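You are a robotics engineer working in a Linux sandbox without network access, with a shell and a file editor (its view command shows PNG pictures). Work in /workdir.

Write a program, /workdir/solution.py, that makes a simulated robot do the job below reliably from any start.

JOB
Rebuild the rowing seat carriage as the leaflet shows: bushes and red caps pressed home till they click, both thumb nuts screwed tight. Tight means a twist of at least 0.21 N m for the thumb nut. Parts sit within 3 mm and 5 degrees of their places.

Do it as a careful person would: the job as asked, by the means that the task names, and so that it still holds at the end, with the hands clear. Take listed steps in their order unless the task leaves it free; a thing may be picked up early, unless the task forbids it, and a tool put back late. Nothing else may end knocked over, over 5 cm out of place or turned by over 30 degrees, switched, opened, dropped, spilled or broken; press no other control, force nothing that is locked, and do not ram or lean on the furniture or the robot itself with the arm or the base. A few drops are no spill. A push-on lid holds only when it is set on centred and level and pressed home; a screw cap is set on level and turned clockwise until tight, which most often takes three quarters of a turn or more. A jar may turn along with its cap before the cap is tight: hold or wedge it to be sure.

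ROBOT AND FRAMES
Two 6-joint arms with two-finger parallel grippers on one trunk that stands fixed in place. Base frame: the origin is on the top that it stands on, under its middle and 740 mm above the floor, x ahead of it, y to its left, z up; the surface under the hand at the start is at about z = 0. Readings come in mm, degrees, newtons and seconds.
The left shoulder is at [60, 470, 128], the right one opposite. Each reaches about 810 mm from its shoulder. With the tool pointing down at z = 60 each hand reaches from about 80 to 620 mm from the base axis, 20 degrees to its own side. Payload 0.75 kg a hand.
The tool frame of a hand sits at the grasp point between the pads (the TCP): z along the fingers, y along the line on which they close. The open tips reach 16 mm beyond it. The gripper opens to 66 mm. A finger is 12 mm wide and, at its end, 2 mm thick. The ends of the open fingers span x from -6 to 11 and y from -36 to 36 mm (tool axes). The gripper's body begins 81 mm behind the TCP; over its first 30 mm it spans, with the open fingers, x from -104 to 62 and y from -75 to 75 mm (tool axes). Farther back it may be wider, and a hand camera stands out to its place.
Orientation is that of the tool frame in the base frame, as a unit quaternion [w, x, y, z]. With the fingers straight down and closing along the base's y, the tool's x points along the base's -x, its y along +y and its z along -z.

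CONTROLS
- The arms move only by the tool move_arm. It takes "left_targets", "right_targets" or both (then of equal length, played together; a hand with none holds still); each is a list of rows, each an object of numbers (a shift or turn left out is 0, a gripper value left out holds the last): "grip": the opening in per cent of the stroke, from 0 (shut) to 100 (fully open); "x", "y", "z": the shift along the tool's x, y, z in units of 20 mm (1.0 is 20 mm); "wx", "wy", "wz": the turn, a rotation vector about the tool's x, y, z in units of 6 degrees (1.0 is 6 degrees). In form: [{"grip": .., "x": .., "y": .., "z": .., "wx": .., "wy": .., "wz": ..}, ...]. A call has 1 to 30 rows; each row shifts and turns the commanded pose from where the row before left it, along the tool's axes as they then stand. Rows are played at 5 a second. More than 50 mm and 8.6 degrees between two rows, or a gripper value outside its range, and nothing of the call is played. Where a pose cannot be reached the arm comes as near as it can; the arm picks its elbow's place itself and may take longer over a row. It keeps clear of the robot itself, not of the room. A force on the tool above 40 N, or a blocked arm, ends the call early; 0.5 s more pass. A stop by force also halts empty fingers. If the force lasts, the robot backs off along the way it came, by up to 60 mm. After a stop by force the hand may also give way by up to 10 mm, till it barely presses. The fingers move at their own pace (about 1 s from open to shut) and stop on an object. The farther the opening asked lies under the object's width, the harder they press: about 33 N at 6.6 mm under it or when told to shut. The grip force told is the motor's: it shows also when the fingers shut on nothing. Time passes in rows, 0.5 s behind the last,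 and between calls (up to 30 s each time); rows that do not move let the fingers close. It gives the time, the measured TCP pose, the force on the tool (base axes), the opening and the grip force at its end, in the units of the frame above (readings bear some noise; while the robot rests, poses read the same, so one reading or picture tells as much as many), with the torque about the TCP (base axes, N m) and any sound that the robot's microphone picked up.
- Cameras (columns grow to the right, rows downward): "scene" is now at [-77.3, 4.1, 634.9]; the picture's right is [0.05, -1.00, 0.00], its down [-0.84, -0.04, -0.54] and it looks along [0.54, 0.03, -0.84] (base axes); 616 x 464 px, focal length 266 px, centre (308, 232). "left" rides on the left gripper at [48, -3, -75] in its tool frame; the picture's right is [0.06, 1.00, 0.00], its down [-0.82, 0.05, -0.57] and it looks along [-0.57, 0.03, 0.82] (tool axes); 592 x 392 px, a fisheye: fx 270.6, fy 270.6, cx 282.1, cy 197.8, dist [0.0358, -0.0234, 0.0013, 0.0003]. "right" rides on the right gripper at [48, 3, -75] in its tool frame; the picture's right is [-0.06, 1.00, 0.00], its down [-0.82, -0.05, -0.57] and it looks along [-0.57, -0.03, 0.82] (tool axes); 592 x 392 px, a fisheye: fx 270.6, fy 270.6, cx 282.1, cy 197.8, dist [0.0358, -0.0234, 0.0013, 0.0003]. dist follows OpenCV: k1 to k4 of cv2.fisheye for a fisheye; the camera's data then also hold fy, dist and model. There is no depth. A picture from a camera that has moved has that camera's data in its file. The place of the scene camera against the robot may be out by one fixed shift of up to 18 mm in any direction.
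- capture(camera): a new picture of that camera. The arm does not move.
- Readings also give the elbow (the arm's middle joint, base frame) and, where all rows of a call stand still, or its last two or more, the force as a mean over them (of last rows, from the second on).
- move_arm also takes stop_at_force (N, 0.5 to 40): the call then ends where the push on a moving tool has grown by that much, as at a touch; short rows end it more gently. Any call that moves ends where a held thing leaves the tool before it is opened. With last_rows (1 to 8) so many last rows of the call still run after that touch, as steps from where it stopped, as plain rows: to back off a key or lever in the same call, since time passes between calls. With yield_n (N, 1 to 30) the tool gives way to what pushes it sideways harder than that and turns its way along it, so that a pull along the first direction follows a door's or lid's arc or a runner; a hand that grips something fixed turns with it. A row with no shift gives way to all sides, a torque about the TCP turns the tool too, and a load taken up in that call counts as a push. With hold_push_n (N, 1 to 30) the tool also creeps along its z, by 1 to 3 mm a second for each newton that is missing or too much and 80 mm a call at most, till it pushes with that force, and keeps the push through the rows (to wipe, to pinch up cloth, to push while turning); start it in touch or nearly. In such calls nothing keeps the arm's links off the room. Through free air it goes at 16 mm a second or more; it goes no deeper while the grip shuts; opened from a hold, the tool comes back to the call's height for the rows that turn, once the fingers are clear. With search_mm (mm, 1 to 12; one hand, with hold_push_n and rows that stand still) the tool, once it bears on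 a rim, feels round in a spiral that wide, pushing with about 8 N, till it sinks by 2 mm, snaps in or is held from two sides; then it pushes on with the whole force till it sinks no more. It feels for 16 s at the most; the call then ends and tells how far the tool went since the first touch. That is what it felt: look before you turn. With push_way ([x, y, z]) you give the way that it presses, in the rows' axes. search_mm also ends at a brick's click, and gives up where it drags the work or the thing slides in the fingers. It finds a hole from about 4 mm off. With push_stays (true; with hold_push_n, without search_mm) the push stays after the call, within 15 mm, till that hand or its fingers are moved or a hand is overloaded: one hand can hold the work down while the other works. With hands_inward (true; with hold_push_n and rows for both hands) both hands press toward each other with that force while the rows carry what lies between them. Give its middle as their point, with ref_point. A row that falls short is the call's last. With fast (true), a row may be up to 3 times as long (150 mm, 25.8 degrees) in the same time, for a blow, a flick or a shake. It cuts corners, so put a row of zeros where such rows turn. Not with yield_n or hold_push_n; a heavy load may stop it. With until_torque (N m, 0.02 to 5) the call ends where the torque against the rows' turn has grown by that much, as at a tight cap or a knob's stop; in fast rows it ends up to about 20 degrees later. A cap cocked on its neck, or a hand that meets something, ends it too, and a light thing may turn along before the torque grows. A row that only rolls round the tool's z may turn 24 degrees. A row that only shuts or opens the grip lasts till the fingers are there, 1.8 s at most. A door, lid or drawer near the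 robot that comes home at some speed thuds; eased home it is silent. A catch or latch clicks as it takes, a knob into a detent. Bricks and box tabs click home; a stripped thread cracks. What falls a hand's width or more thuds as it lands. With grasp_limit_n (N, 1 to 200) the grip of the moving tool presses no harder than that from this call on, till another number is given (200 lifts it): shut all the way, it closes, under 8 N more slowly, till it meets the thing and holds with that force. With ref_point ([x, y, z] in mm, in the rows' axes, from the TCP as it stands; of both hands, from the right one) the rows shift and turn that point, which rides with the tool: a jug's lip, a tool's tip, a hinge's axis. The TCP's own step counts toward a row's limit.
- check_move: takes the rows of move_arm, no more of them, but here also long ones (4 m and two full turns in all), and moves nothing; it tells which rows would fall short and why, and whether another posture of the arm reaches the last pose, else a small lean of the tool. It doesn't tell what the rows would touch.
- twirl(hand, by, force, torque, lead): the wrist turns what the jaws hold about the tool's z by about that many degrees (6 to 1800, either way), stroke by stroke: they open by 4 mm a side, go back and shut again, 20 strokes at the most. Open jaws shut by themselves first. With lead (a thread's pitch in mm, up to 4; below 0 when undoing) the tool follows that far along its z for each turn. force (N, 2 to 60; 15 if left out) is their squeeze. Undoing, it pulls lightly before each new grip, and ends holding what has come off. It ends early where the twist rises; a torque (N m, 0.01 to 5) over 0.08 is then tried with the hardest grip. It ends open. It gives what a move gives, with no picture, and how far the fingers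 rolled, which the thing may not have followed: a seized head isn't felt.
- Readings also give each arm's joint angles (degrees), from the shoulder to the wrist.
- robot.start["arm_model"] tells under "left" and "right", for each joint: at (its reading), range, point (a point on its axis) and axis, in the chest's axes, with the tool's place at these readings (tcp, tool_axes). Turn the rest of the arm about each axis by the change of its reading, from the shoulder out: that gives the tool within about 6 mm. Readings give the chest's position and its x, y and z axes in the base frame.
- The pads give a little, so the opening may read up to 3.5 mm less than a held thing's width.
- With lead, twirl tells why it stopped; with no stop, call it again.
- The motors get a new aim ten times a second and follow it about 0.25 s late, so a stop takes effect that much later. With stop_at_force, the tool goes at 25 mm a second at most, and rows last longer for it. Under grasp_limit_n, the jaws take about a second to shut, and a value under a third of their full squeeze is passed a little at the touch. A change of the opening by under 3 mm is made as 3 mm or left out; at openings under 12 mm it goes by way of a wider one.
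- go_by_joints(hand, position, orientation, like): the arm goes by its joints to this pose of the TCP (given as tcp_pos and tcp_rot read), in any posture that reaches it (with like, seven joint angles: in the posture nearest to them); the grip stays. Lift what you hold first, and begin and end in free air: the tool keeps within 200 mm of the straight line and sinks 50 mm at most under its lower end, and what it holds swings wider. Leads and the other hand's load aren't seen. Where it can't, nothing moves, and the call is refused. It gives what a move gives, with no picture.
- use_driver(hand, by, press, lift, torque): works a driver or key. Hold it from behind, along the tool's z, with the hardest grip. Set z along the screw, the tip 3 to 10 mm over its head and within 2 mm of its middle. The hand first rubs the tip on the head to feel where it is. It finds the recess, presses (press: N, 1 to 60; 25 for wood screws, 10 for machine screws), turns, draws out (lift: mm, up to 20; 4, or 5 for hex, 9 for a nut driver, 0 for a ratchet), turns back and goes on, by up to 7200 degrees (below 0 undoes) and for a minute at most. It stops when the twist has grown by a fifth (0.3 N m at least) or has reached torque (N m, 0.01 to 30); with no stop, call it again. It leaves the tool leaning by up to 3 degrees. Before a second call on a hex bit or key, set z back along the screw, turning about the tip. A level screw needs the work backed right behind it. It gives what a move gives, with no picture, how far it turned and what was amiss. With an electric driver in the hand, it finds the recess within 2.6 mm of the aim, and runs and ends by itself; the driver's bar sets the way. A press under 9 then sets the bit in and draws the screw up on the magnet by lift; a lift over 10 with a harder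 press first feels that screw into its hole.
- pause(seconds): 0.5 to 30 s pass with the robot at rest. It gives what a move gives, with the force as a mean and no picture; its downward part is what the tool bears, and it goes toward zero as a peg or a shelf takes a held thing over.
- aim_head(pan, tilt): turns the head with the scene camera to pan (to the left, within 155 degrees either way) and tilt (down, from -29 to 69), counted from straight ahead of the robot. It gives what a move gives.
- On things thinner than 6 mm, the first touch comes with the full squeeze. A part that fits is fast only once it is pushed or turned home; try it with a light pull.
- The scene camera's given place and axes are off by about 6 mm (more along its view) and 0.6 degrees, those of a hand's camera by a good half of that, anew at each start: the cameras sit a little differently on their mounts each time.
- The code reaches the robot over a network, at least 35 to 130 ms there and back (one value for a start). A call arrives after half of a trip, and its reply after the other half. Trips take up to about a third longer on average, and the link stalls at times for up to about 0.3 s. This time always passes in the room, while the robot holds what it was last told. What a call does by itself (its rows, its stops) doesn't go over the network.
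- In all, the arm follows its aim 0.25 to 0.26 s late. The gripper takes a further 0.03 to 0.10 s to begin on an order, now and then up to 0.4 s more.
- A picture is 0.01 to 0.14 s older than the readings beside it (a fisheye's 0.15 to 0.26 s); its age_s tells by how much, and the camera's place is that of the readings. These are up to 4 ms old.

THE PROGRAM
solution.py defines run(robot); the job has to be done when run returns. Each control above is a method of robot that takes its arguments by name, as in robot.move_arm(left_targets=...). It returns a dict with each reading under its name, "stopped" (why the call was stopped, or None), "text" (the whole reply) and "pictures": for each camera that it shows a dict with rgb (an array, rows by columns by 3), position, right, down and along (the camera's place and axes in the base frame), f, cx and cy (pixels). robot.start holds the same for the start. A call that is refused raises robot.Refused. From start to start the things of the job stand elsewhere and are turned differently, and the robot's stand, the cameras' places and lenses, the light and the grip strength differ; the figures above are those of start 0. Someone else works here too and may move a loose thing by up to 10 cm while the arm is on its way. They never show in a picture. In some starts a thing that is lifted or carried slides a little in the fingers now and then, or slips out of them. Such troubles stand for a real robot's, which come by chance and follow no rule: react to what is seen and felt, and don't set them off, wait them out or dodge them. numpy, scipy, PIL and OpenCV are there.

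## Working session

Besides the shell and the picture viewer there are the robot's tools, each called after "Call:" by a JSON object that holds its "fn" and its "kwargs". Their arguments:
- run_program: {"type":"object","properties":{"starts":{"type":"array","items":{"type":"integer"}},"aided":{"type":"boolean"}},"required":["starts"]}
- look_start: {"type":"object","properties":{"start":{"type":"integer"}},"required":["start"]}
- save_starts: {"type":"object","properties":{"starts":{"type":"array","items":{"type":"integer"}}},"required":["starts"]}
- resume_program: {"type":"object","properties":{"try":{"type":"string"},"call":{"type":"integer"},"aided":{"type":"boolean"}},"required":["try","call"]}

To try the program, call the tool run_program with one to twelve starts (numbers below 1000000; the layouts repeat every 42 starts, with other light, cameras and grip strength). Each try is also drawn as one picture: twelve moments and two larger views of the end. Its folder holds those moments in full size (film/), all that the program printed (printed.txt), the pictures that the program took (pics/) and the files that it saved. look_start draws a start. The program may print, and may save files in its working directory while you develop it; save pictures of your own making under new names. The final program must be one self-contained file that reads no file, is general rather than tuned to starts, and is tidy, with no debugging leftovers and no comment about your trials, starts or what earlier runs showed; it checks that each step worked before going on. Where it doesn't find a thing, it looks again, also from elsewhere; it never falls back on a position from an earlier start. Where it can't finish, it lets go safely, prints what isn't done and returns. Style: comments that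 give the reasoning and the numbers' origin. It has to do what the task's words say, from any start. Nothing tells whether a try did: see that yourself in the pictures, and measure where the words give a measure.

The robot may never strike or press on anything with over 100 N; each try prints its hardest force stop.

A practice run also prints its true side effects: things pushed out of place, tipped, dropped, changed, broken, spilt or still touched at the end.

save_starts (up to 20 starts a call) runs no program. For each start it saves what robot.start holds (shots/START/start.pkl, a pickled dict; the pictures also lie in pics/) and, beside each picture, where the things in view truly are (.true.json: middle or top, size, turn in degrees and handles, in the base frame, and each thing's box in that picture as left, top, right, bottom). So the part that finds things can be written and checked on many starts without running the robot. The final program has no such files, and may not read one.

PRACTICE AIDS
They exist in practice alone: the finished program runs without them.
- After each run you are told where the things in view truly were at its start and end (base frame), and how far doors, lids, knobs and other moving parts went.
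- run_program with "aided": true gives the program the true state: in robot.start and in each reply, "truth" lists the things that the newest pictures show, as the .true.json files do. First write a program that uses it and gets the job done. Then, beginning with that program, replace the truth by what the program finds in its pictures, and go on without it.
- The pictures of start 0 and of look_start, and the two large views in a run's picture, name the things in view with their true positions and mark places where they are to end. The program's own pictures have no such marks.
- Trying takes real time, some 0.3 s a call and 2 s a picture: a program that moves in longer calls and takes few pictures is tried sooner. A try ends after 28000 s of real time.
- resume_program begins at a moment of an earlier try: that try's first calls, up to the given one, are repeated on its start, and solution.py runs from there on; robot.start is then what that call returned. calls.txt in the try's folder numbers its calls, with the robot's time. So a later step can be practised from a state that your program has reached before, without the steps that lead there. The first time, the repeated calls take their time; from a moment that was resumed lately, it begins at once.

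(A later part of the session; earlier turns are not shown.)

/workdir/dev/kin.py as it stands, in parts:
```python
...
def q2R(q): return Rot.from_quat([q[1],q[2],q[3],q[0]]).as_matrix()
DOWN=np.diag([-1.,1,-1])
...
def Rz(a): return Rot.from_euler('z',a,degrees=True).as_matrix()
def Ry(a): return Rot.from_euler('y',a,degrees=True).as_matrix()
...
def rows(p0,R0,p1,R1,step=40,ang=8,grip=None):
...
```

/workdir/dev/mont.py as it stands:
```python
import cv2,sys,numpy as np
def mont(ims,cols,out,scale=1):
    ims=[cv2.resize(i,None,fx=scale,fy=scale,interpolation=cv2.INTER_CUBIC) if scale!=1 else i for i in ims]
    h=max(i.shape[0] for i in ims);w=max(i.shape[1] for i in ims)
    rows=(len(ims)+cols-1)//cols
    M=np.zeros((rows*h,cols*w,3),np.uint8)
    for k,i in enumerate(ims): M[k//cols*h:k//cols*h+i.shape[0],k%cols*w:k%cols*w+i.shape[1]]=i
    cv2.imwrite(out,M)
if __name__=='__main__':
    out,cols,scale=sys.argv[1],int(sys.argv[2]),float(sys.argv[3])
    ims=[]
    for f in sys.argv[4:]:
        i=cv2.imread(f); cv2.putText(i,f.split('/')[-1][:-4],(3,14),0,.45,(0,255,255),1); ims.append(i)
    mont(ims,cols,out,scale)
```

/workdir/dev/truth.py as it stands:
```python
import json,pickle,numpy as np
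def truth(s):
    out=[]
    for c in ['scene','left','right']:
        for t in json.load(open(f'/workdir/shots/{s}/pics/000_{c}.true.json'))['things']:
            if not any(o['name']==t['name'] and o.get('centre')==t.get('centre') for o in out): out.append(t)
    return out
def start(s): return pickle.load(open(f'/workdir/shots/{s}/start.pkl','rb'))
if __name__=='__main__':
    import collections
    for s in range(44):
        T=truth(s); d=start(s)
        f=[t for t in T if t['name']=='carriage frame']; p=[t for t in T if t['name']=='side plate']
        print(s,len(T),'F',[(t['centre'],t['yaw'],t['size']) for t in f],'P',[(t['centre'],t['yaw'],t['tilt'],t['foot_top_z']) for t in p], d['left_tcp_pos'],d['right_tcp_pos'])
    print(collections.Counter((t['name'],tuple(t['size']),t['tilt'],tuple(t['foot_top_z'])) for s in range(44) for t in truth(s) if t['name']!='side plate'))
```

```bash
cd /workdir; head -27 runs/007_start0/printed.txt; ls -l --time-style=full-iso runs/007_start0
```

```text
[56.61 22.1  72.47  0.04 85.46 56.57] [56.48 22.34 72.81  0.14 85.36 56.2 ] [56.5, 22.4, 0.0, 72.7, 0.1, 85.5, 56.3] 2.9
[[-6.81  0.31 -2.15 -2.9  -1.92  0.  ]
 [ 4.49  0.47 -3.26  1.91 -2.91 -0.  ]
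 [ 0.   -8.15 -5.22  0.    0.   -0.  ]
 [ 0.   -0.83 -0.83  0.55 -0.83 -0.  ]
 [ 0.    0.55  0.55  0.83  0.55  0.  ]
 [ 1.    0.    0.   -0.08  0.   -1.  ]]
0.0 [-0.13  0.32  0.3   0.1  -0.15 -0.25] [-0.13  0.32  0.3   0.1  -0.15 -0.25] tau [ 0.13 -0.88 -0.85  0.01 -0.22 -0.04]
0.2 [-0.    0.71  0.34  0.07  0.1  -0.13] [-0.2   0.51  0.14 -0.13 -0.1  -0.33] tau [ 0.08 -0.64 -0.53  0.01 -0.06 -0.03]
0.4 [0.26 0.8  0.72 0.3  0.32 0.11] [-0.14  0.4   0.32 -0.1  -0.08 -0.29] tau [-0.12  0.02  0.28 -0.11  0.22 -0.04]
0.6 [0.35 0.98 0.76 0.47 0.48 0.2 ] [-0.25  0.38  0.16 -0.13 -0.12 -0.4 ] tau [ 0.04 -0.16 -0.33 -0.   -0.19 -0.04]
0.8 [0.67 1.04 1.21 0.58 0.44 0.5 ] [-0.13  0.24  0.41 -0.22 -0.36 -0.3 ] tau [-0.39 -0.66 -0.53 -0.19 -0.1  -0.02]
1.0 [0.72 1.58 1.24 0.93 1.05 0.64] [-0.28  0.58  0.24 -0.07  0.05 -0.36] tau [-0.15 -0.32  0.27 -0.11  0.35 -0.04]
1.2 [0.85 1.67 1.33 1.22 1.05 0.62] [-0.35  0.47  0.13  0.02 -0.15 -0.58] tau [ 0.17 -0.27 -0.47  0.03 -0.21 -0.08]
1.4 [1.14 1.87 1.5  1.2  1.18 1.02] [-0.26  0.47  0.1  -0.2  -0.22 -0.38] tau [-0.13 -0.73 -0.53 -0.1  -0.08 -0.07]
1.6 [1.37 2.04 1.77 1.4  1.53 1.35] [-0.23  0.44  0.17 -0.2  -0.07 -0.25] tau [-0.26 -0.19 -0.07 -0.18  0.01 -0.08]
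1.8 [1.54 2.3  1.84 1.62 1.72 1.49] [-0.26  0.5   0.04 -0.18 -0.08 -0.31] tau [ 0.49 -0.58 -0.65  0.19 -0.17 -0.04]
2.0 [1.79 2.43 2.14 1.86 1.82 1.72] [-0.21  0.43  0.14 -0.14 -0.18 -0.28] tau [-0.03 -0.38 -0.39 -0.07 -0.12 -0.07]
2.2 [2.   2.55 2.33 1.94 2.08 1.91] [-0.2   0.35  0.13 -0.26 -0.12 -0.29] tau [-0.03 -0.03  0.16 -0.09  0.13 -0.07]
2.4 [1.97 2.98 2.68 2.37 2.37 1.94] [-0.43  0.58  0.28 -0.03 -0.03 -0.46] tau [ 0.01  0.13  0.1  -0.01 -0.03  0.01]
2.6 [2.17 3.04 2.71 2.58 2.39 2.  ] [-0.43  0.44  0.11 -0.02 -0.21 -0.6 ] tau [ 0.25 -0.49 -0.4   0.06 -0.05 -0.03]
2.8 [2.51 3.19 3.   2.64 2.6  2.45] [-0.29  0.39  0.2  -0.16 -0.2  -0.35] tau [ 0.2  -0.75 -0.37  0.04  0.05 -0.05]
3.0 [2.59 3.47 3.06 2.69 3.08 2.52] [-0.41  0.47  0.06 -0.31  0.08 -0.48] tau [-0.31 -0.88 -0.36 -0.13  0.13 -0.05]
2.8 [2.56 3.53 3.   2.79 3.15 2.49] [-0.24  0.73  0.2  -0.01  0.35 -0.31] tau [-0.15 -1.23 -0.5  -0.02  0.21 -0.02]
2.6 [2.56 3.45 3.09 2.75 2.98 2.49] [-0.04  0.85  0.49  0.15  0.38 -0.11] tau [ 0.14 -0.8   0.82  0.1   1.09 -0.03]
2.4 [2.61 3.51 3.03 2.46 2.81 2.56] [0.21 1.11 0.63 0.06 0.41 0.16] tau [ 0.18  0.18  0.56  0.09  0.39 -0.  ]
2.2 [2.56 3.41 3.12 2.45 2.56 2.28] [0.36 1.21 0.92 0.25 0.36 0.08] tau [-0.02  0.5   1.29 -0.07  0.78 -0.03]
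total 1260
-rw-r--r-- 1 agent agent    1068 1970-01-01 00:00:00.000000000 +0000 calls.txt
drwxr-xr-x 2 agent agent    4096 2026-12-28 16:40:34.486474829 +0000 film
-rw-r--r-- 1 agent agent 1264849 1970-01-01 00:00:00.000000000 +0000 film.png
drwxr-xr-x 2 agent agent    4096 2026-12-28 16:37:10.410579783 +0000 pics
-rw-r--r-- 1 agent agent    4833 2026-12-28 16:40:01.854476294 +0000 printed.txt
-rw-r--r-- 1 agent agent    1674 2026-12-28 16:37:09.733432603 +0000 solution.py
```

```bash
cd /workdir; python3 - <<'E'
import sys; sys.path.insert(0,'dev')
from truth import *
import cv2
im=np.full((900,1500,3),255,np.uint8)
P=lambda x,y:(int(750-y*1.1),int(800-x*1.1))
col={'seat roller':(150,150,150),'guide roller':(255,0,0),'spacer sleeve':(0,0,0),'bronze bush':(0,140,220),'thumb nut':(120,0,120),'push cap':(0,0,255),'spacer ring':(0,140,0)}
for x in range(0,701,100): cv2.line(im,P(x,700),P(x,-700),(230,230,230)); cv2.putText(im,str(x),P(x,670),0,.5,(0,0,0))
for y in range(-600,601,100): cv2.line(im,P(-50,y),P(700,y),(230,230,230)); cv2.putText(im,str(y),P(-60,y),0,.5,(0,0,0))
gaps=[];fg=[];pg=[]
for s in range(42):
    T=truth(s)
    f=[t for t in T if t['name']=='carriage frame']
    pl=[t for t in T if t['name']=='side plate'][0]
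    for t in T:
        c=t['centre']
        if t['name'] in col:
            cv2.circle(im,P(*c[:2]),int(t['size'][0]*.3),col[t['name']],-1)
            for u in T:
                if u is not t and u['name'] in col: gaps.append((np.hypot(c[0]-u['centre'][0],c[1]-u['centre'][1])-t['size'][0]/2-u['size'][0]/2,s,t['name'],u['name']))
            if f:
                d=np.maximum(np.abs(np.array(c[:2])-f[0]['centre'][:2])-[59,95],0); fg.append((np.hypot(*d)-t['size'][0]/2,s,t['name']))
            a=np.radians(pl['yaw']); e=np.array(c[:2])-pl['centre'][:2]; e=np.array([[np.cos(a),np.sin(a)],[-np.sin(a),np.cos(a)]])@e
            d=np.maximum(np.abs(e)-[95,59],0); pg.append((np.hypot(*d)-t['size'][0]/2,s,t['name']))
        elif t['name'] in('side plate','carriage frame'):
            a=np.radians(t['yaw']);R=np.array([[np.cos(a),-np.sin(a)],[np.sin(a),np.cos(a)]])
            pts=[P(*(R@[i*95,j*59]+c[:2])) for i,j in((1,1),(1,-1),(-1,-1),(-1,1))]
            cv2.polylines(im,[np.array(pts)],True,(200,200,120),1); cv2.line(im,pts[0],pts[3],(200,100,0),2)
for y in(470,-470): cv2.circle(im,P(60,y),100,(0,0,0),2)
cv2.circle(im,P(0,0),50,(0,0,0),2)
cv2.imwrite('tmp/a.png',im)
for g in(gaps,fg,pg): print([(round(a[0]),)+a[1:] for a in sorted(g)[:24:2]])
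E
cat > dev/log.py <<'E'
import pickle,time
class Log:
    """Records every call and reply of a practice run."""
    def __init__(s,robot):
        s.r=robot; s.start=robot.start; s.Refused=robot.Refused; s.f=open('log.pkl','wb'); pickle.dump(('start',{},robot.start),s.f)
    def __getattr__(s,n):
        f=getattr(s.r,n)
        def g(**k):
            r=f(**k); pickle.dump((n,k,r),s.f); s.f.flush(); return r
        return g
def read(path):
    out=[];f=open(path,'rb')
    while True:
        try: out.append(pickle.load(f))
        except (EOFError,pickle.UnpicklingError): return out
E
cat > solution.py <<'E'
import sys,time; sys.path.insert(0,'/workdir/dev')
from kin import *
from log import Log
np.set_printoptions(precision=2,suppress=True,linewidth=200)
def run(robot):
    robot=Log(robot); t0=time.time()
    r=robot.start
    C={k:[np.array(r[k+'_tcp_pos']),q2R(r[k+'_tcp_rot'])] for k in('left','right')}
    def go(**T):
        a={}
        for h,(p,R) in T.items():
            p=np.array(p,float); a[h+'_targets']=rows(*C[h],p,R,step=48,ang=8.4); C[h]=[p,R]
        n=max(map(len,a.values()))
        for v in a.values(): v+=[{}]*(n+1-len(v))
        r=robot.move_arm(**a)
        if r['stopped']: print(r['stopped'])
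    F=np.array(([t['centre'] for t in r['truth']['things'] if t['name']=='carriage frame']+[[317,-80,55]])[0]) if isinstance(r['truth'],dict) else np.array([t['centre'] for t in r['truth'] if t['name']=='carriage frame'][0])
    F[2]=0
    park={'left':([230,480,330],DOWN),'right':([230,-480,330],DOWN)}
    go(**park)
    r=robot.aim_head(pan=0,tilt=60); print(list(r['pictures'])); robot.capture(camera='scene')
    for h,s in(('right',1),('left',-1)):
        for d,R in(([-10,0,240],DOWN),([-30,0,170],DOWN),([0,70,170],Rz(s*20)@DOWN),([0,-70,170],Rz(s*20)@DOWN),([-40,-s*30,170],Rz(s*50)@DOWN),([0,-s*40,200],Rz(s*90)@DOWN),([20,0,200],Ry(20)@DOWN),([-110,0,130],Ry(-20)@DOWN),([-30,0,170],DOWN)):
            go(**{h:(F+d,R)}); r=robot.capture(camera=h)
        go(**{h:park[h]})
    print(list(r), time.time()-t0, t0)
E
```

```text
[(22, 40, 'spacer ring', 'spacer sleeve'), (23, 9, 'push cap', 'thumb nut'), (24, 5, 'spacer sleeve', 'thumb nut'), (25, 38, 'spacer ring', 'spacer sleeve'), (25, 33, 'spacer sleeve', 'thumb nut'), (25, 34, 'spacer ring', 'thumb nut'), (26, 16, 'bronze bush', 'spacer ring'), (26, 32, 'bronze bush', 'spacer sleeve'), (27, 40, 'bronze bush', 'thumb nut'), (27, 21, 'guide roller', 'spacer sleeve'), (27, 19, 'seat roller', 'spacer sleeve'), (27, 8, 'bronze bush', 'spacer sleeve')]
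[(16, 8, 'spacer sleeve'), (22, 37, 'bronze bush'), (26, 37, 'push cap'), (28, 25, 'spacer ring'), (30, 7, 'thumb nut'), (33, 0, 'spacer ring'), (36, 16, 'push cap'), (37, 0, 'thumb nut'), (38, 17, 'spacer ring'), (38, 34, 'thumb nut'), (40, 2, 'seat roller'), (40, 36, 'seat roller')]
[(-9, 19, 'push cap'), (0, 13, 'push cap'), (8, 8, 'push cap'), (22, 28, 'bronze bush'), (32, 41, 'push cap'), (35, 18, 'push cap'), (38, 22, 'thumb nut'), (47, 19, 'bronze bush'), (52, 16, 'seat roller'), (59, 28, 'bronze bush'), (66, 17, 'push cap'), (68, 24, 'push cap')]
```

View /workdir/tmp/a.png

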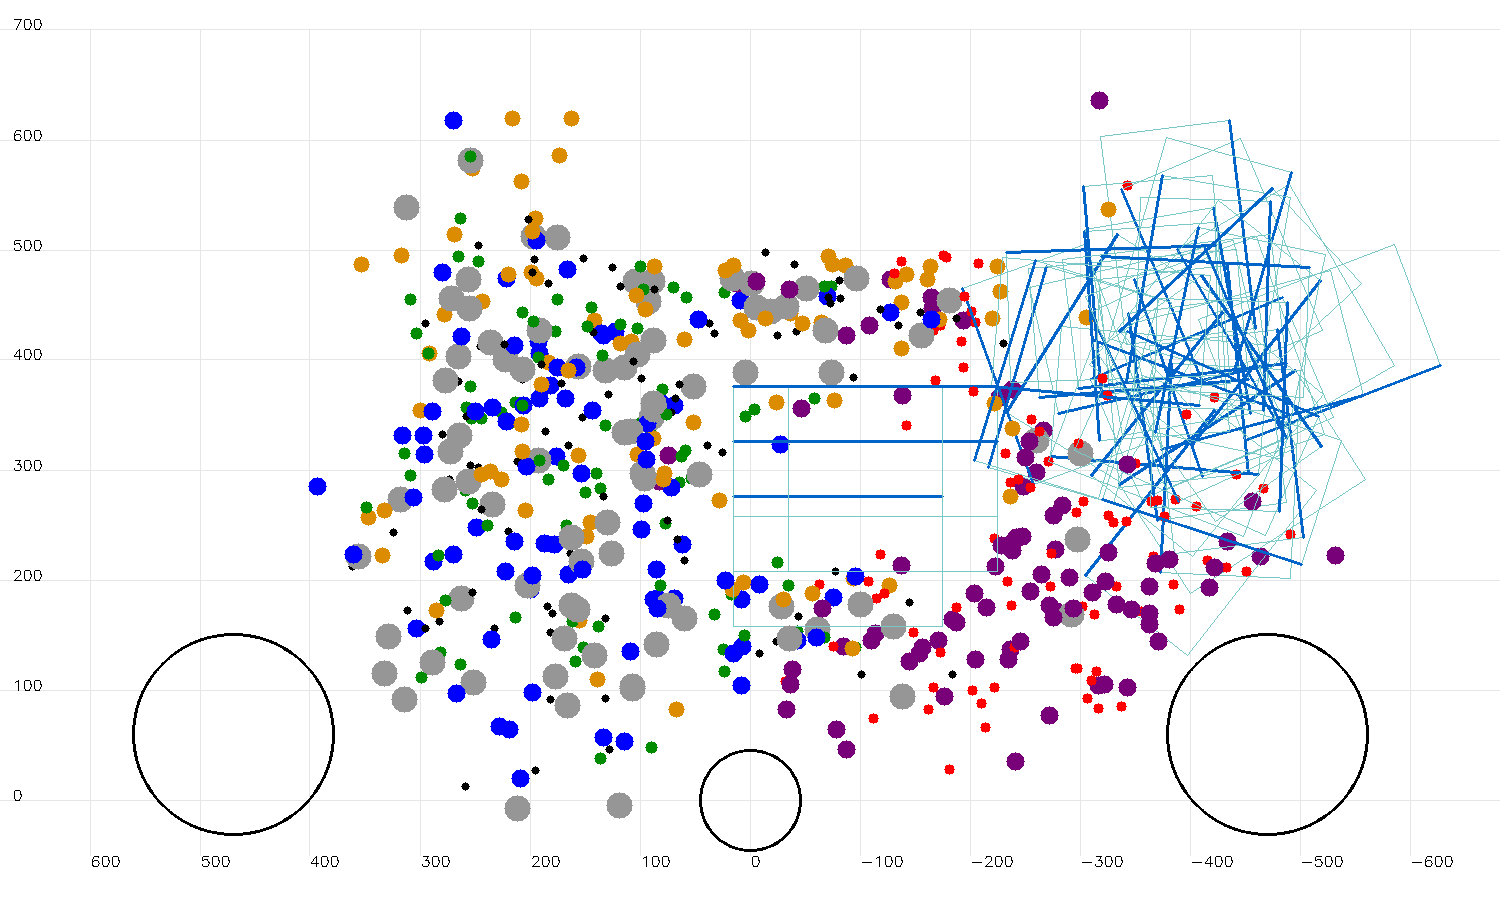

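Call:
{"fn": "run_program", "kwargs": {"starts": [0,2,3,6], "aided": true}}

```text
start 0: the program ran to its end; ended at 46 s after 41 calls; force stops 0; side effects: none; picture: runs/008_start0/film.png
truly, at the start (base frame, mm): side plate middle [385.0, -385.0, 26.0], turned -174.0 degrees; spacer ring middle [251.0, 77.0, 4.0], turned 8.0 degrees; seat roller middle [418.0, 88.0, 25.0], turned 82.0 degrees; guide roller middle [205.0, 165.0, 11.0], turned 173.0 degrees; spacer sleeve middle [91.0, 181.0, 20.0], turned -4.0 degrees; spacer ring middle [318.0, 59.0, 4.0], turned -110.0 degrees; seat roller middle [512.0, 197.0, 25.0], turned -59.0 degrees; guide roller middle [454.0, 9.0, 11.0], turned 9.0 degrees; spacer sleeve middle [212.0, 361.0, 20.0], turned 169.0 degrees; bronze bush middle [452.0, -138.0, 8.0], turned -17.0 degrees; thumb nut middle [285.0, -249.0, 13.0], turned -8.0 degrees; push cap middle [196.0, -63.0, 8.0], turned 121.0 degrees; bronze bush middle [441.0, 278.0, 8.0], turned -39.0 degrees; thumb nut middle [366.0, -227.0, 13.0], turned -76.0 degrees; push cap middle [169.0, -313.0, 8.0], turned -83.0 degrees; carriage frame middle [317.0, -80.0, 55.0], turned -90.0 degrees
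truly, at the end (base frame, mm): side plate middle [385.0, -385.0, 26.0], turned -174.0 degrees; spacer ring middle [251.0, 77.0, 4.0], turned 8.0 degrees; seat roller middle [418.0, 88.0, 25.0], turned 82.0 degrees; guide roller middle [205.0, 165.0, 11.0], turned 173.0 degrees; spacer sleeve middle [91.0, 181.0, 20.0], turned -4.0 degrees; spacer ring middle [318.0, 59.0, 4.0], turned -110.0 degrees; seat roller middle [512.0, 197.0, 25.0], turned -59.0 degrees; guide roller middle [454.0, 9.0, 11.0], turned 9.0 degrees; spacer sleeve middle [212.0, 361.0, 20.0], turned 169.0 degrees; bronze bush middle [452.0, -138.0, 8.0], turned -17.0 degrees; thumb nut middle [285.0, -249.0, 13.0], turned -8.0 degrees; push cap middle [196.0, -63.0, 8.0], turned 121.0 degrees; bronze bush middle [441.0, 278.0, 8.0], turned -39.0 degrees; thumb nut middle [366.0, -227.0, 13.0], turned -76.0 degrees; push cap middle [169.0, -313.0, 8.0], turned -83.0 degrees; dumbbell bar middle [255.0, 730.0, 92.0], turned -90.0 degrees
[]
['stopped', 'text', 'taken', 'truth', 'pictures'] 112.42125511169434 1798476108.1216285

start 2: the program ran to its end; ended at 45 s after 41 calls; force stops 0; side effects: none; picture: runs/008_start2/film.png
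truly, at the start (base frame, mm): side plate middle [403.0, -436.0, 20.0], turned 19.0 degrees; spacer ring middle [48.0, 90.0, 4.0], turned -20.0 degrees; seat roller middle [456.0, 271.0, 25.0], turned -154.0 degrees; guide roller middle [246.0, 99.0, 11.0], turned 29.0 degrees; spacer sleeve middle [114.0, -101.0, 20.0], turned -122.0 degrees; spacer ring middle [250.0, 167.0, 4.0], turned -73.0 degrees; seat roller middle [389.0, 4.0, 25.0], turned -166.0 degrees; guide roller middle [223.0, 270.0, 11.0], turned -46.0 degrees; spacer sleeve middle [304.0, 254.0, 20.0], turned -16.0 degrees; bronze bush middle [417.0, 108.0, 8.0], turned -172.0 degrees; thumb nut middle [235.0, -434.0, 13.0], turned -80.0 degrees; push cap middle [102.0, -167.0, 8.0], turned -69.0 degrees; bronze bush middle [410.0, -138.0, 8.0], turned 123.0 degrees; thumb nut middle [137.0, -237.0, 13.0], turned -156.0 degrees; push cap middle [444.0, -201.0, 8.0], turned 30.0 degrees; carriage frame middle [267.0, -80.0, 55.0], turned -90.0 degrees
truly, at the end (base frame, mm): side plate middle [403.0, -436.0, 20.0], turned 19.0 degrees; spacer ring middle [48.0, 90.0, 4.0], turned -20.0 degrees; seat roller middle [456.0, 271.0, 25.0], turned -154.0 degrees; guide roller middle [246.0, 99.0, 11.0], turned 29.0 degrees; spacer sleeve middle [114.0, -101.0, 20.0], turned -122.0 degrees; spacer ring middle [250.0, 167.0, 4.0], turned -73.0 degrees; seat roller middle [389.0, 4.0, 25.0], turned -166.0 degrees; guide roller middle [223.0, 270.0, 11.0], turned -46.0 degrees; spacer sleeve middle [304.0, 254.0, 20.0], turned -16.0 degrees; bronze bush middle [417.0, 108.0, 8.0], turned -172.0 degrees; thumb nut middle [235.0, -434.0, 13.0], turned -80.0 degrees; push cap middle [102.0, -167.0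, 8.0], turned -69.0 degrees; bronze bush middle [410.0, -138.0, 8.0], turned 123.0 degrees; thumb nut middle [137.0, -237.0, 13.0], turned -156.0 degrees; push cap middle [444.0, -201.0, 8.0], turned 30.0 degrees; dumbbell bar middle [205.0, 730.0, 92.0], turned -90.0 degrees
[]
['stopped', 'text', 'taken', 'truth', 'pictures'] 111.35570478439331 1798476106.9041696

start 3: the program ran to its end; ended at 45 s after 41 calls; force stops 0; side effects: none; picture: runs/008_start3/film.png
truly, at the start (base frame, mm): side plate middle [430.0, -360.0, 25.0], turned 103.0 degrees; spacer ring middle [332.0, 90.0, 4.0], turned 57.0 degrees; seat roller middle [393.0, 114.0, 25.0], turned -64.0 degrees; guide roller middle [191.0, 200.0, 11.0], turned -174.0 degrees; spacer sleeve middle [335.0, 186.0, 20.0], turned 0.0 degrees; spacer ring middle [153.0, -43.0, 4.0], turned 11.0 degrees; seat roller middle [273.0, 318.0, 25.0], turned 44.0 degrees; guide roller middle [248.0, 249.0, 11.0], turned -97.0 degrees; spacer sleeve middle [382.0, 207.0, 20.0], turned -113.0 degrees; bronze bush middle [486.0, -87.0, 8.0], turned 4.0 degrees; thumb nut middle [221.0, -464.0, 13.0], turned 75.0 degrees; push cap middle [296.0, -442.0, 8.0], turned -35.0 degrees; bronze bush middle [442.0, -37.0, 8.0], turned 76.0 degrees; thumb nut middle [175.0, -215.0, 13.0], turned -71.0 degrees; push cap middle [428.0, -158.0, 8.0], turned -80.0 degrees; carriage frame middle [317.0, -80.0, 55.0], turned -90.0 degrees
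truly, at the end (base frame, mm): side plate middle [430.0, -360.0, 25.0], turned 103.0 degrees; spacer ring middle [332.0, 90.0, 4.0], turned 57.0 degrees; seat roller middle [393.0, 114.0, 25.0], turned -64.0 degrees; guide roller middle [191.0, 200.0, 11.0], turned -174.0 degrees; spacer sleeve middle [335.0, 186.0, 20.0], turned 0.0 degrees; spacer ring middle [153.0, -43.0, 4.0], turned 11.0 degrees; seat roller middle [273.0, 318.0, 25.0], turned 44.0 degrees; guide roller middle [248.0, 249.0, 11.0], turned -97.0 degrees; spacer sleeve middle [382.0, 207.0, 20.0], turned -113.0 degrees; bronze bush middle [486.0, -87.0, 8.0], turned 4.0 degrees; thumb nut middle [221.0, -464.0, 13.0], turned 75.0 degrees; push cap middle [296.0, -442.0, 8.0], turned -35.0 degrees; bronze bush middle [442.0, -37.0, 8.0], turned 76.0 degrees; thumb nut middle [175.0, -215.0, 13.0], turned -71.0 degrees; push cap middle [428.0, -158.0, 8.0], turned -80.0 degrees; dumbbell bar middle [255.0, 730.0, 92.0], turned -90.0 degrees
[]
['stopped', 'text', 'taken', 'truth', 'pictures'] 109.87359094619751 1798476106.7294984

start 6: the program ran to its end; ended at 44 s after 41 calls; force stops 0; side effects: none; picture: runs/008_start6/film.png
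truly, at the start (base frame, mm): side plate middle [243.0, -410.0, 11.0], turned -38.0 degrees; spacer ring middle [340.0, 131.0, 4.0], turned -140.0 degrees; seat roller middle [471.0, 89.0, 25.0], turned -143.0 degrees; guide roller middle [183.0, 69.0, 11.0], turned 130.0 degrees; spacer sleeve middle [224.0, 163.0, 20.0], turned -54.0 degrees; spacer ring middle [281.0, 259.0, 4.0], turned 120.0 degrees; seat roller middle [449.0, -33.0, 25.0], turned -159.0 degrees; guide roller middle [331.0, 316.0, 11.0], turned 77.0 degrees; spacer sleeve middle [176.0, 170.0, 20.0], turned 140.0 degrees; bronze bush middle [574.0, 252.0, 8.0], turned -6.0 degrees; thumb nut middle [313.0, 74.0, 13.0], turned 48.0 degrees; push cap middle [238.0, -222.0, 8.0], turned 76.0 degrees; bronze bush middle [480.0, 199.0, 8.0], turned -168.0 degrees; thumb nut middle [145.0, -110.0, 13.0], turned -117.0 degrees; push cap middle [427.0, -167.0, 8.0], turned 46.0 degrees; carriage frame middle [317.0, -80.0, 55.0], turned -90.0 degrees
truly, at the end (base frame, mm): side plate middle [243.0, -410.0, 11.0], turned -38.0 degrees; spacer ring middle [340.0, 131.0, 4.0], turned -140.0 degrees; seat roller middle [471.0, 89.0, 25.0], turned -143.0 degrees; guide roller middle [183.0, 69.0, 11.0], turned 130.0 degrees; spacer sleeve middle [224.0, 163.0, 20.0], turned -54.0 degrees; spacer ring middle [281.0, 259.0, 4.0], turned 120.0 degrees; seat roller middle [449.0, -33.0, 25.0], turned -159.0 degrees; guide roller middle [331.0, 316.0, 11.0], turned 77.0 degrees; spacer sleeve middle [176.0, 170.0, 20.0], turned 140.0 degrees; bronze bush middle [574.0, 252.0, 8.0], turned -6.0 degrees; thumb nut middle [313.0, 74.0, 13.0], turned 48.0 degrees; push cap middle [238.0, -222.0, 8.0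], turned 76.0 degrees; bronze bush middle [480.0, 199.0, 8.0], turned -168.0 degrees; thumb nut middle [145.0, -110.0, 13.0], turned -117.0 degrees; push cap middle [427.0, -167.0, 8.0], turned 46.0 degrees; dumbbell bar middle [255.0, 730.0, 92.0], turned -90.0 degrees
[]
['stopped', 'text', 'taken', 'truth', 'pictures'] 110.16637516021729 1798476105.9262116
```

```bash
cd /workdir; python3 - <<'E'
import cv2,glob,sys
sys.path.insert(0,'dev')
from mont import mont
from log import read
L=read('runs/008_start0/log.pkl')
print([ (i,n,k.get('camera')) for i,(n,k,r) in enumerate(L) if n=='capture'])
print(L[4][2]['truth'] if 0 else str(L[5][2]['truth'])[:300], L[5][2]['taken'])
ims=[r['pictures'][k['camera']]['rgb'][::-1,::-1,::-1] for n,k,r in L if n=='capture' and k['camera']!='scene']
mont(ims[:9],3,'tmp/b.png',1.1)
ims=[[r['pictures']['scene']['rgb'][:,:,::-1] for n,k,r in read(f'runs/008_start{s}/log.pkl') if n=='capture' and k['camera']=='scene'][0] for s in(0,2,3,6)]
mont(ims,2,'tmp/a.png',1.5)
E
```

```text
[(3, 'capture', 'scene'), (5, 'capture', 'right'), (7, 'capture', 'right'), (9, 'capture', 'right'), (11, 'capture', 'right'), (13, 'capture', 'right'), (15, 'capture', 'right'), (17, 'capture', 'right'), (19, 'capture', 'right'), (21, 'capture', 'right'), (24, 'capture', 'left'), (26, 'capture', 'left'), (28, 'capture', 'left'), (30, 'capture', 'left'), (32, 'capture', 'left'), (34, 'capture', 'left'), (36, 'capture', 'left'), (38, 'capture', 'left'), (40, 'capture', 'left')]
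[{'name': 'side plate', 'centre': [385.0, -385.0, 26.0], 'size': [190.0, 118.0, 22.0], 'yaw': -174.0, 'tilt': 13, 'foot_top_z': [0.0, 53.0]}, {'name': 'spacer ring', 'centre': [251.0, 77.0, 4.0], 'size': [22.0, 22.0, 8.0], 'yaw': 8.0, 'tilt': 0, 'foot_top_z': [0.0, 8.0]}, {'name': 'seat roller', 'ce 
```

View /workdir/tmp/b.png

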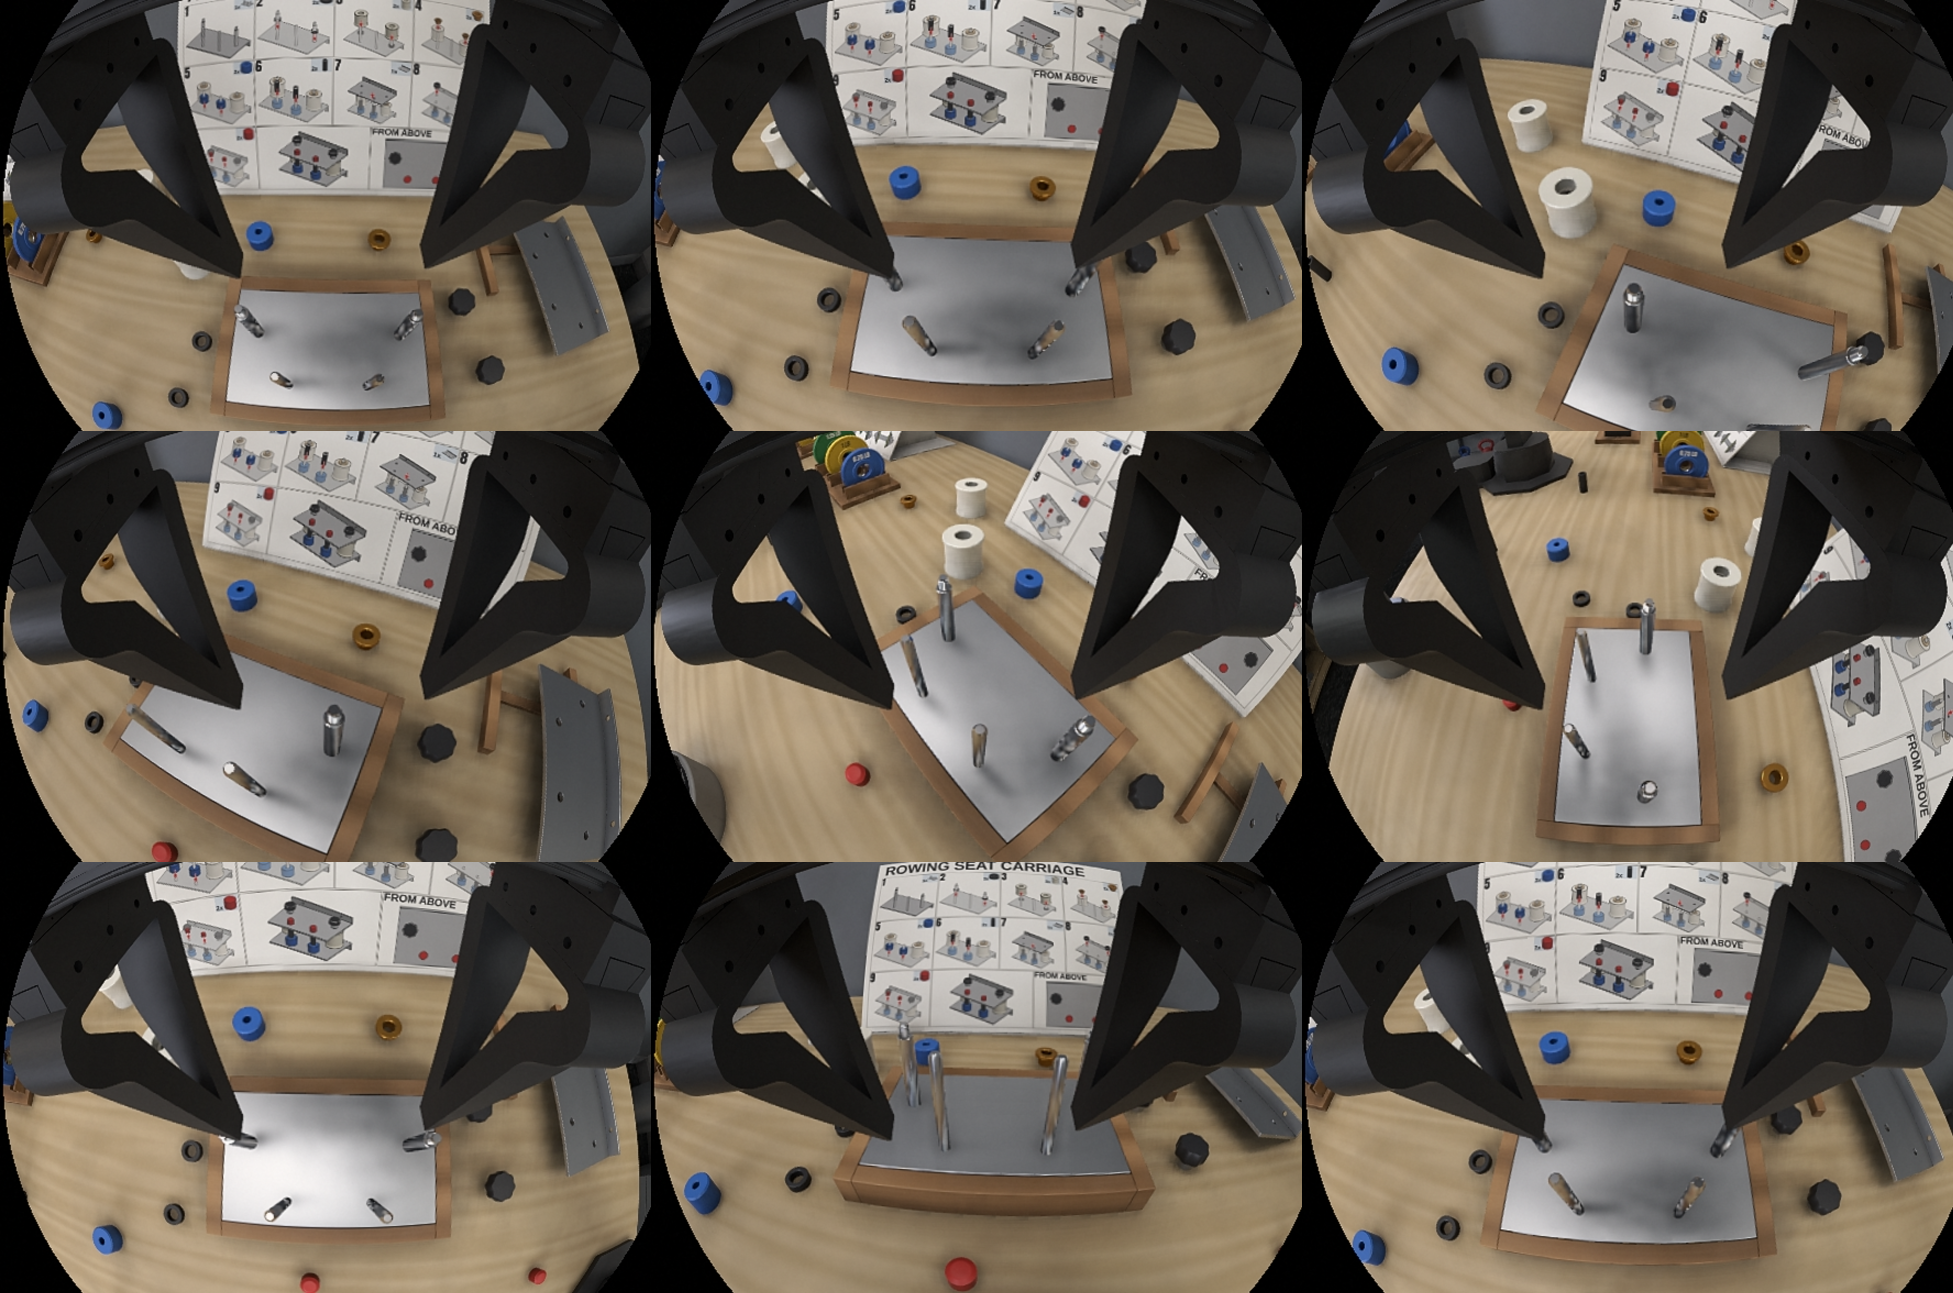

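View /workdir/tmp/a.png

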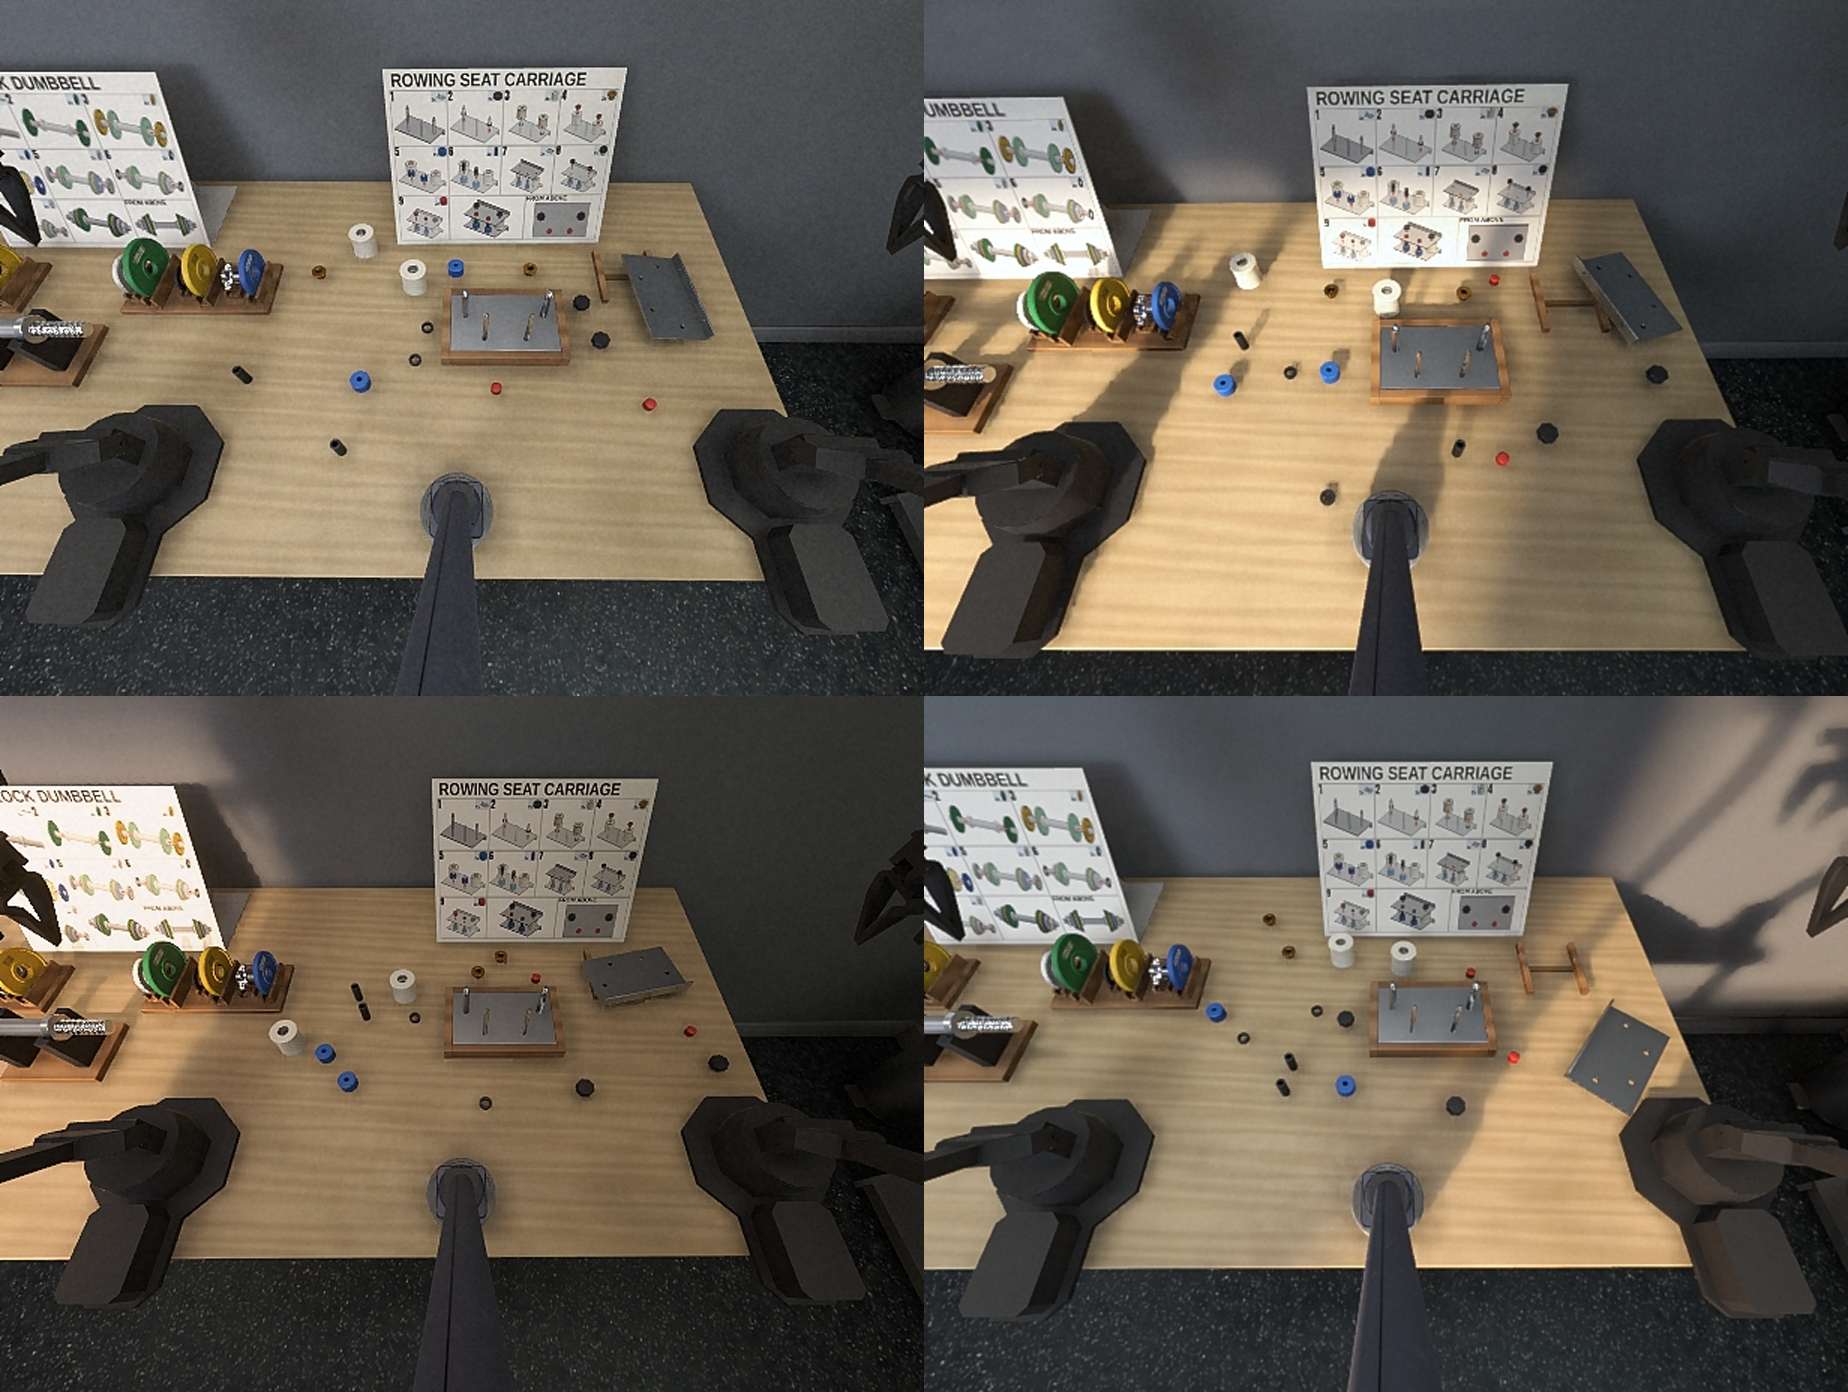

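```bash
cd /workdir; python3 - <<'E'
import cv2,glob,sys,numpy as np
sys.path.insert(0,'dev')
from mont import mont
from log import read
ims=[]
for s in (0,2):
    L=read(f'runs/008_start{s}/log.pkl')
    for i in (13,19):
        im=L[i][2]['pictures']['right']['rgb'][::-1,::-1,::-1]
        im=im[110:330,190:450] if i==19 else im[120:340,190:450]
        ims.append(im)
mont(ims,2,'tmp/b.png',3.2)
E
```

```text
(no output)
```

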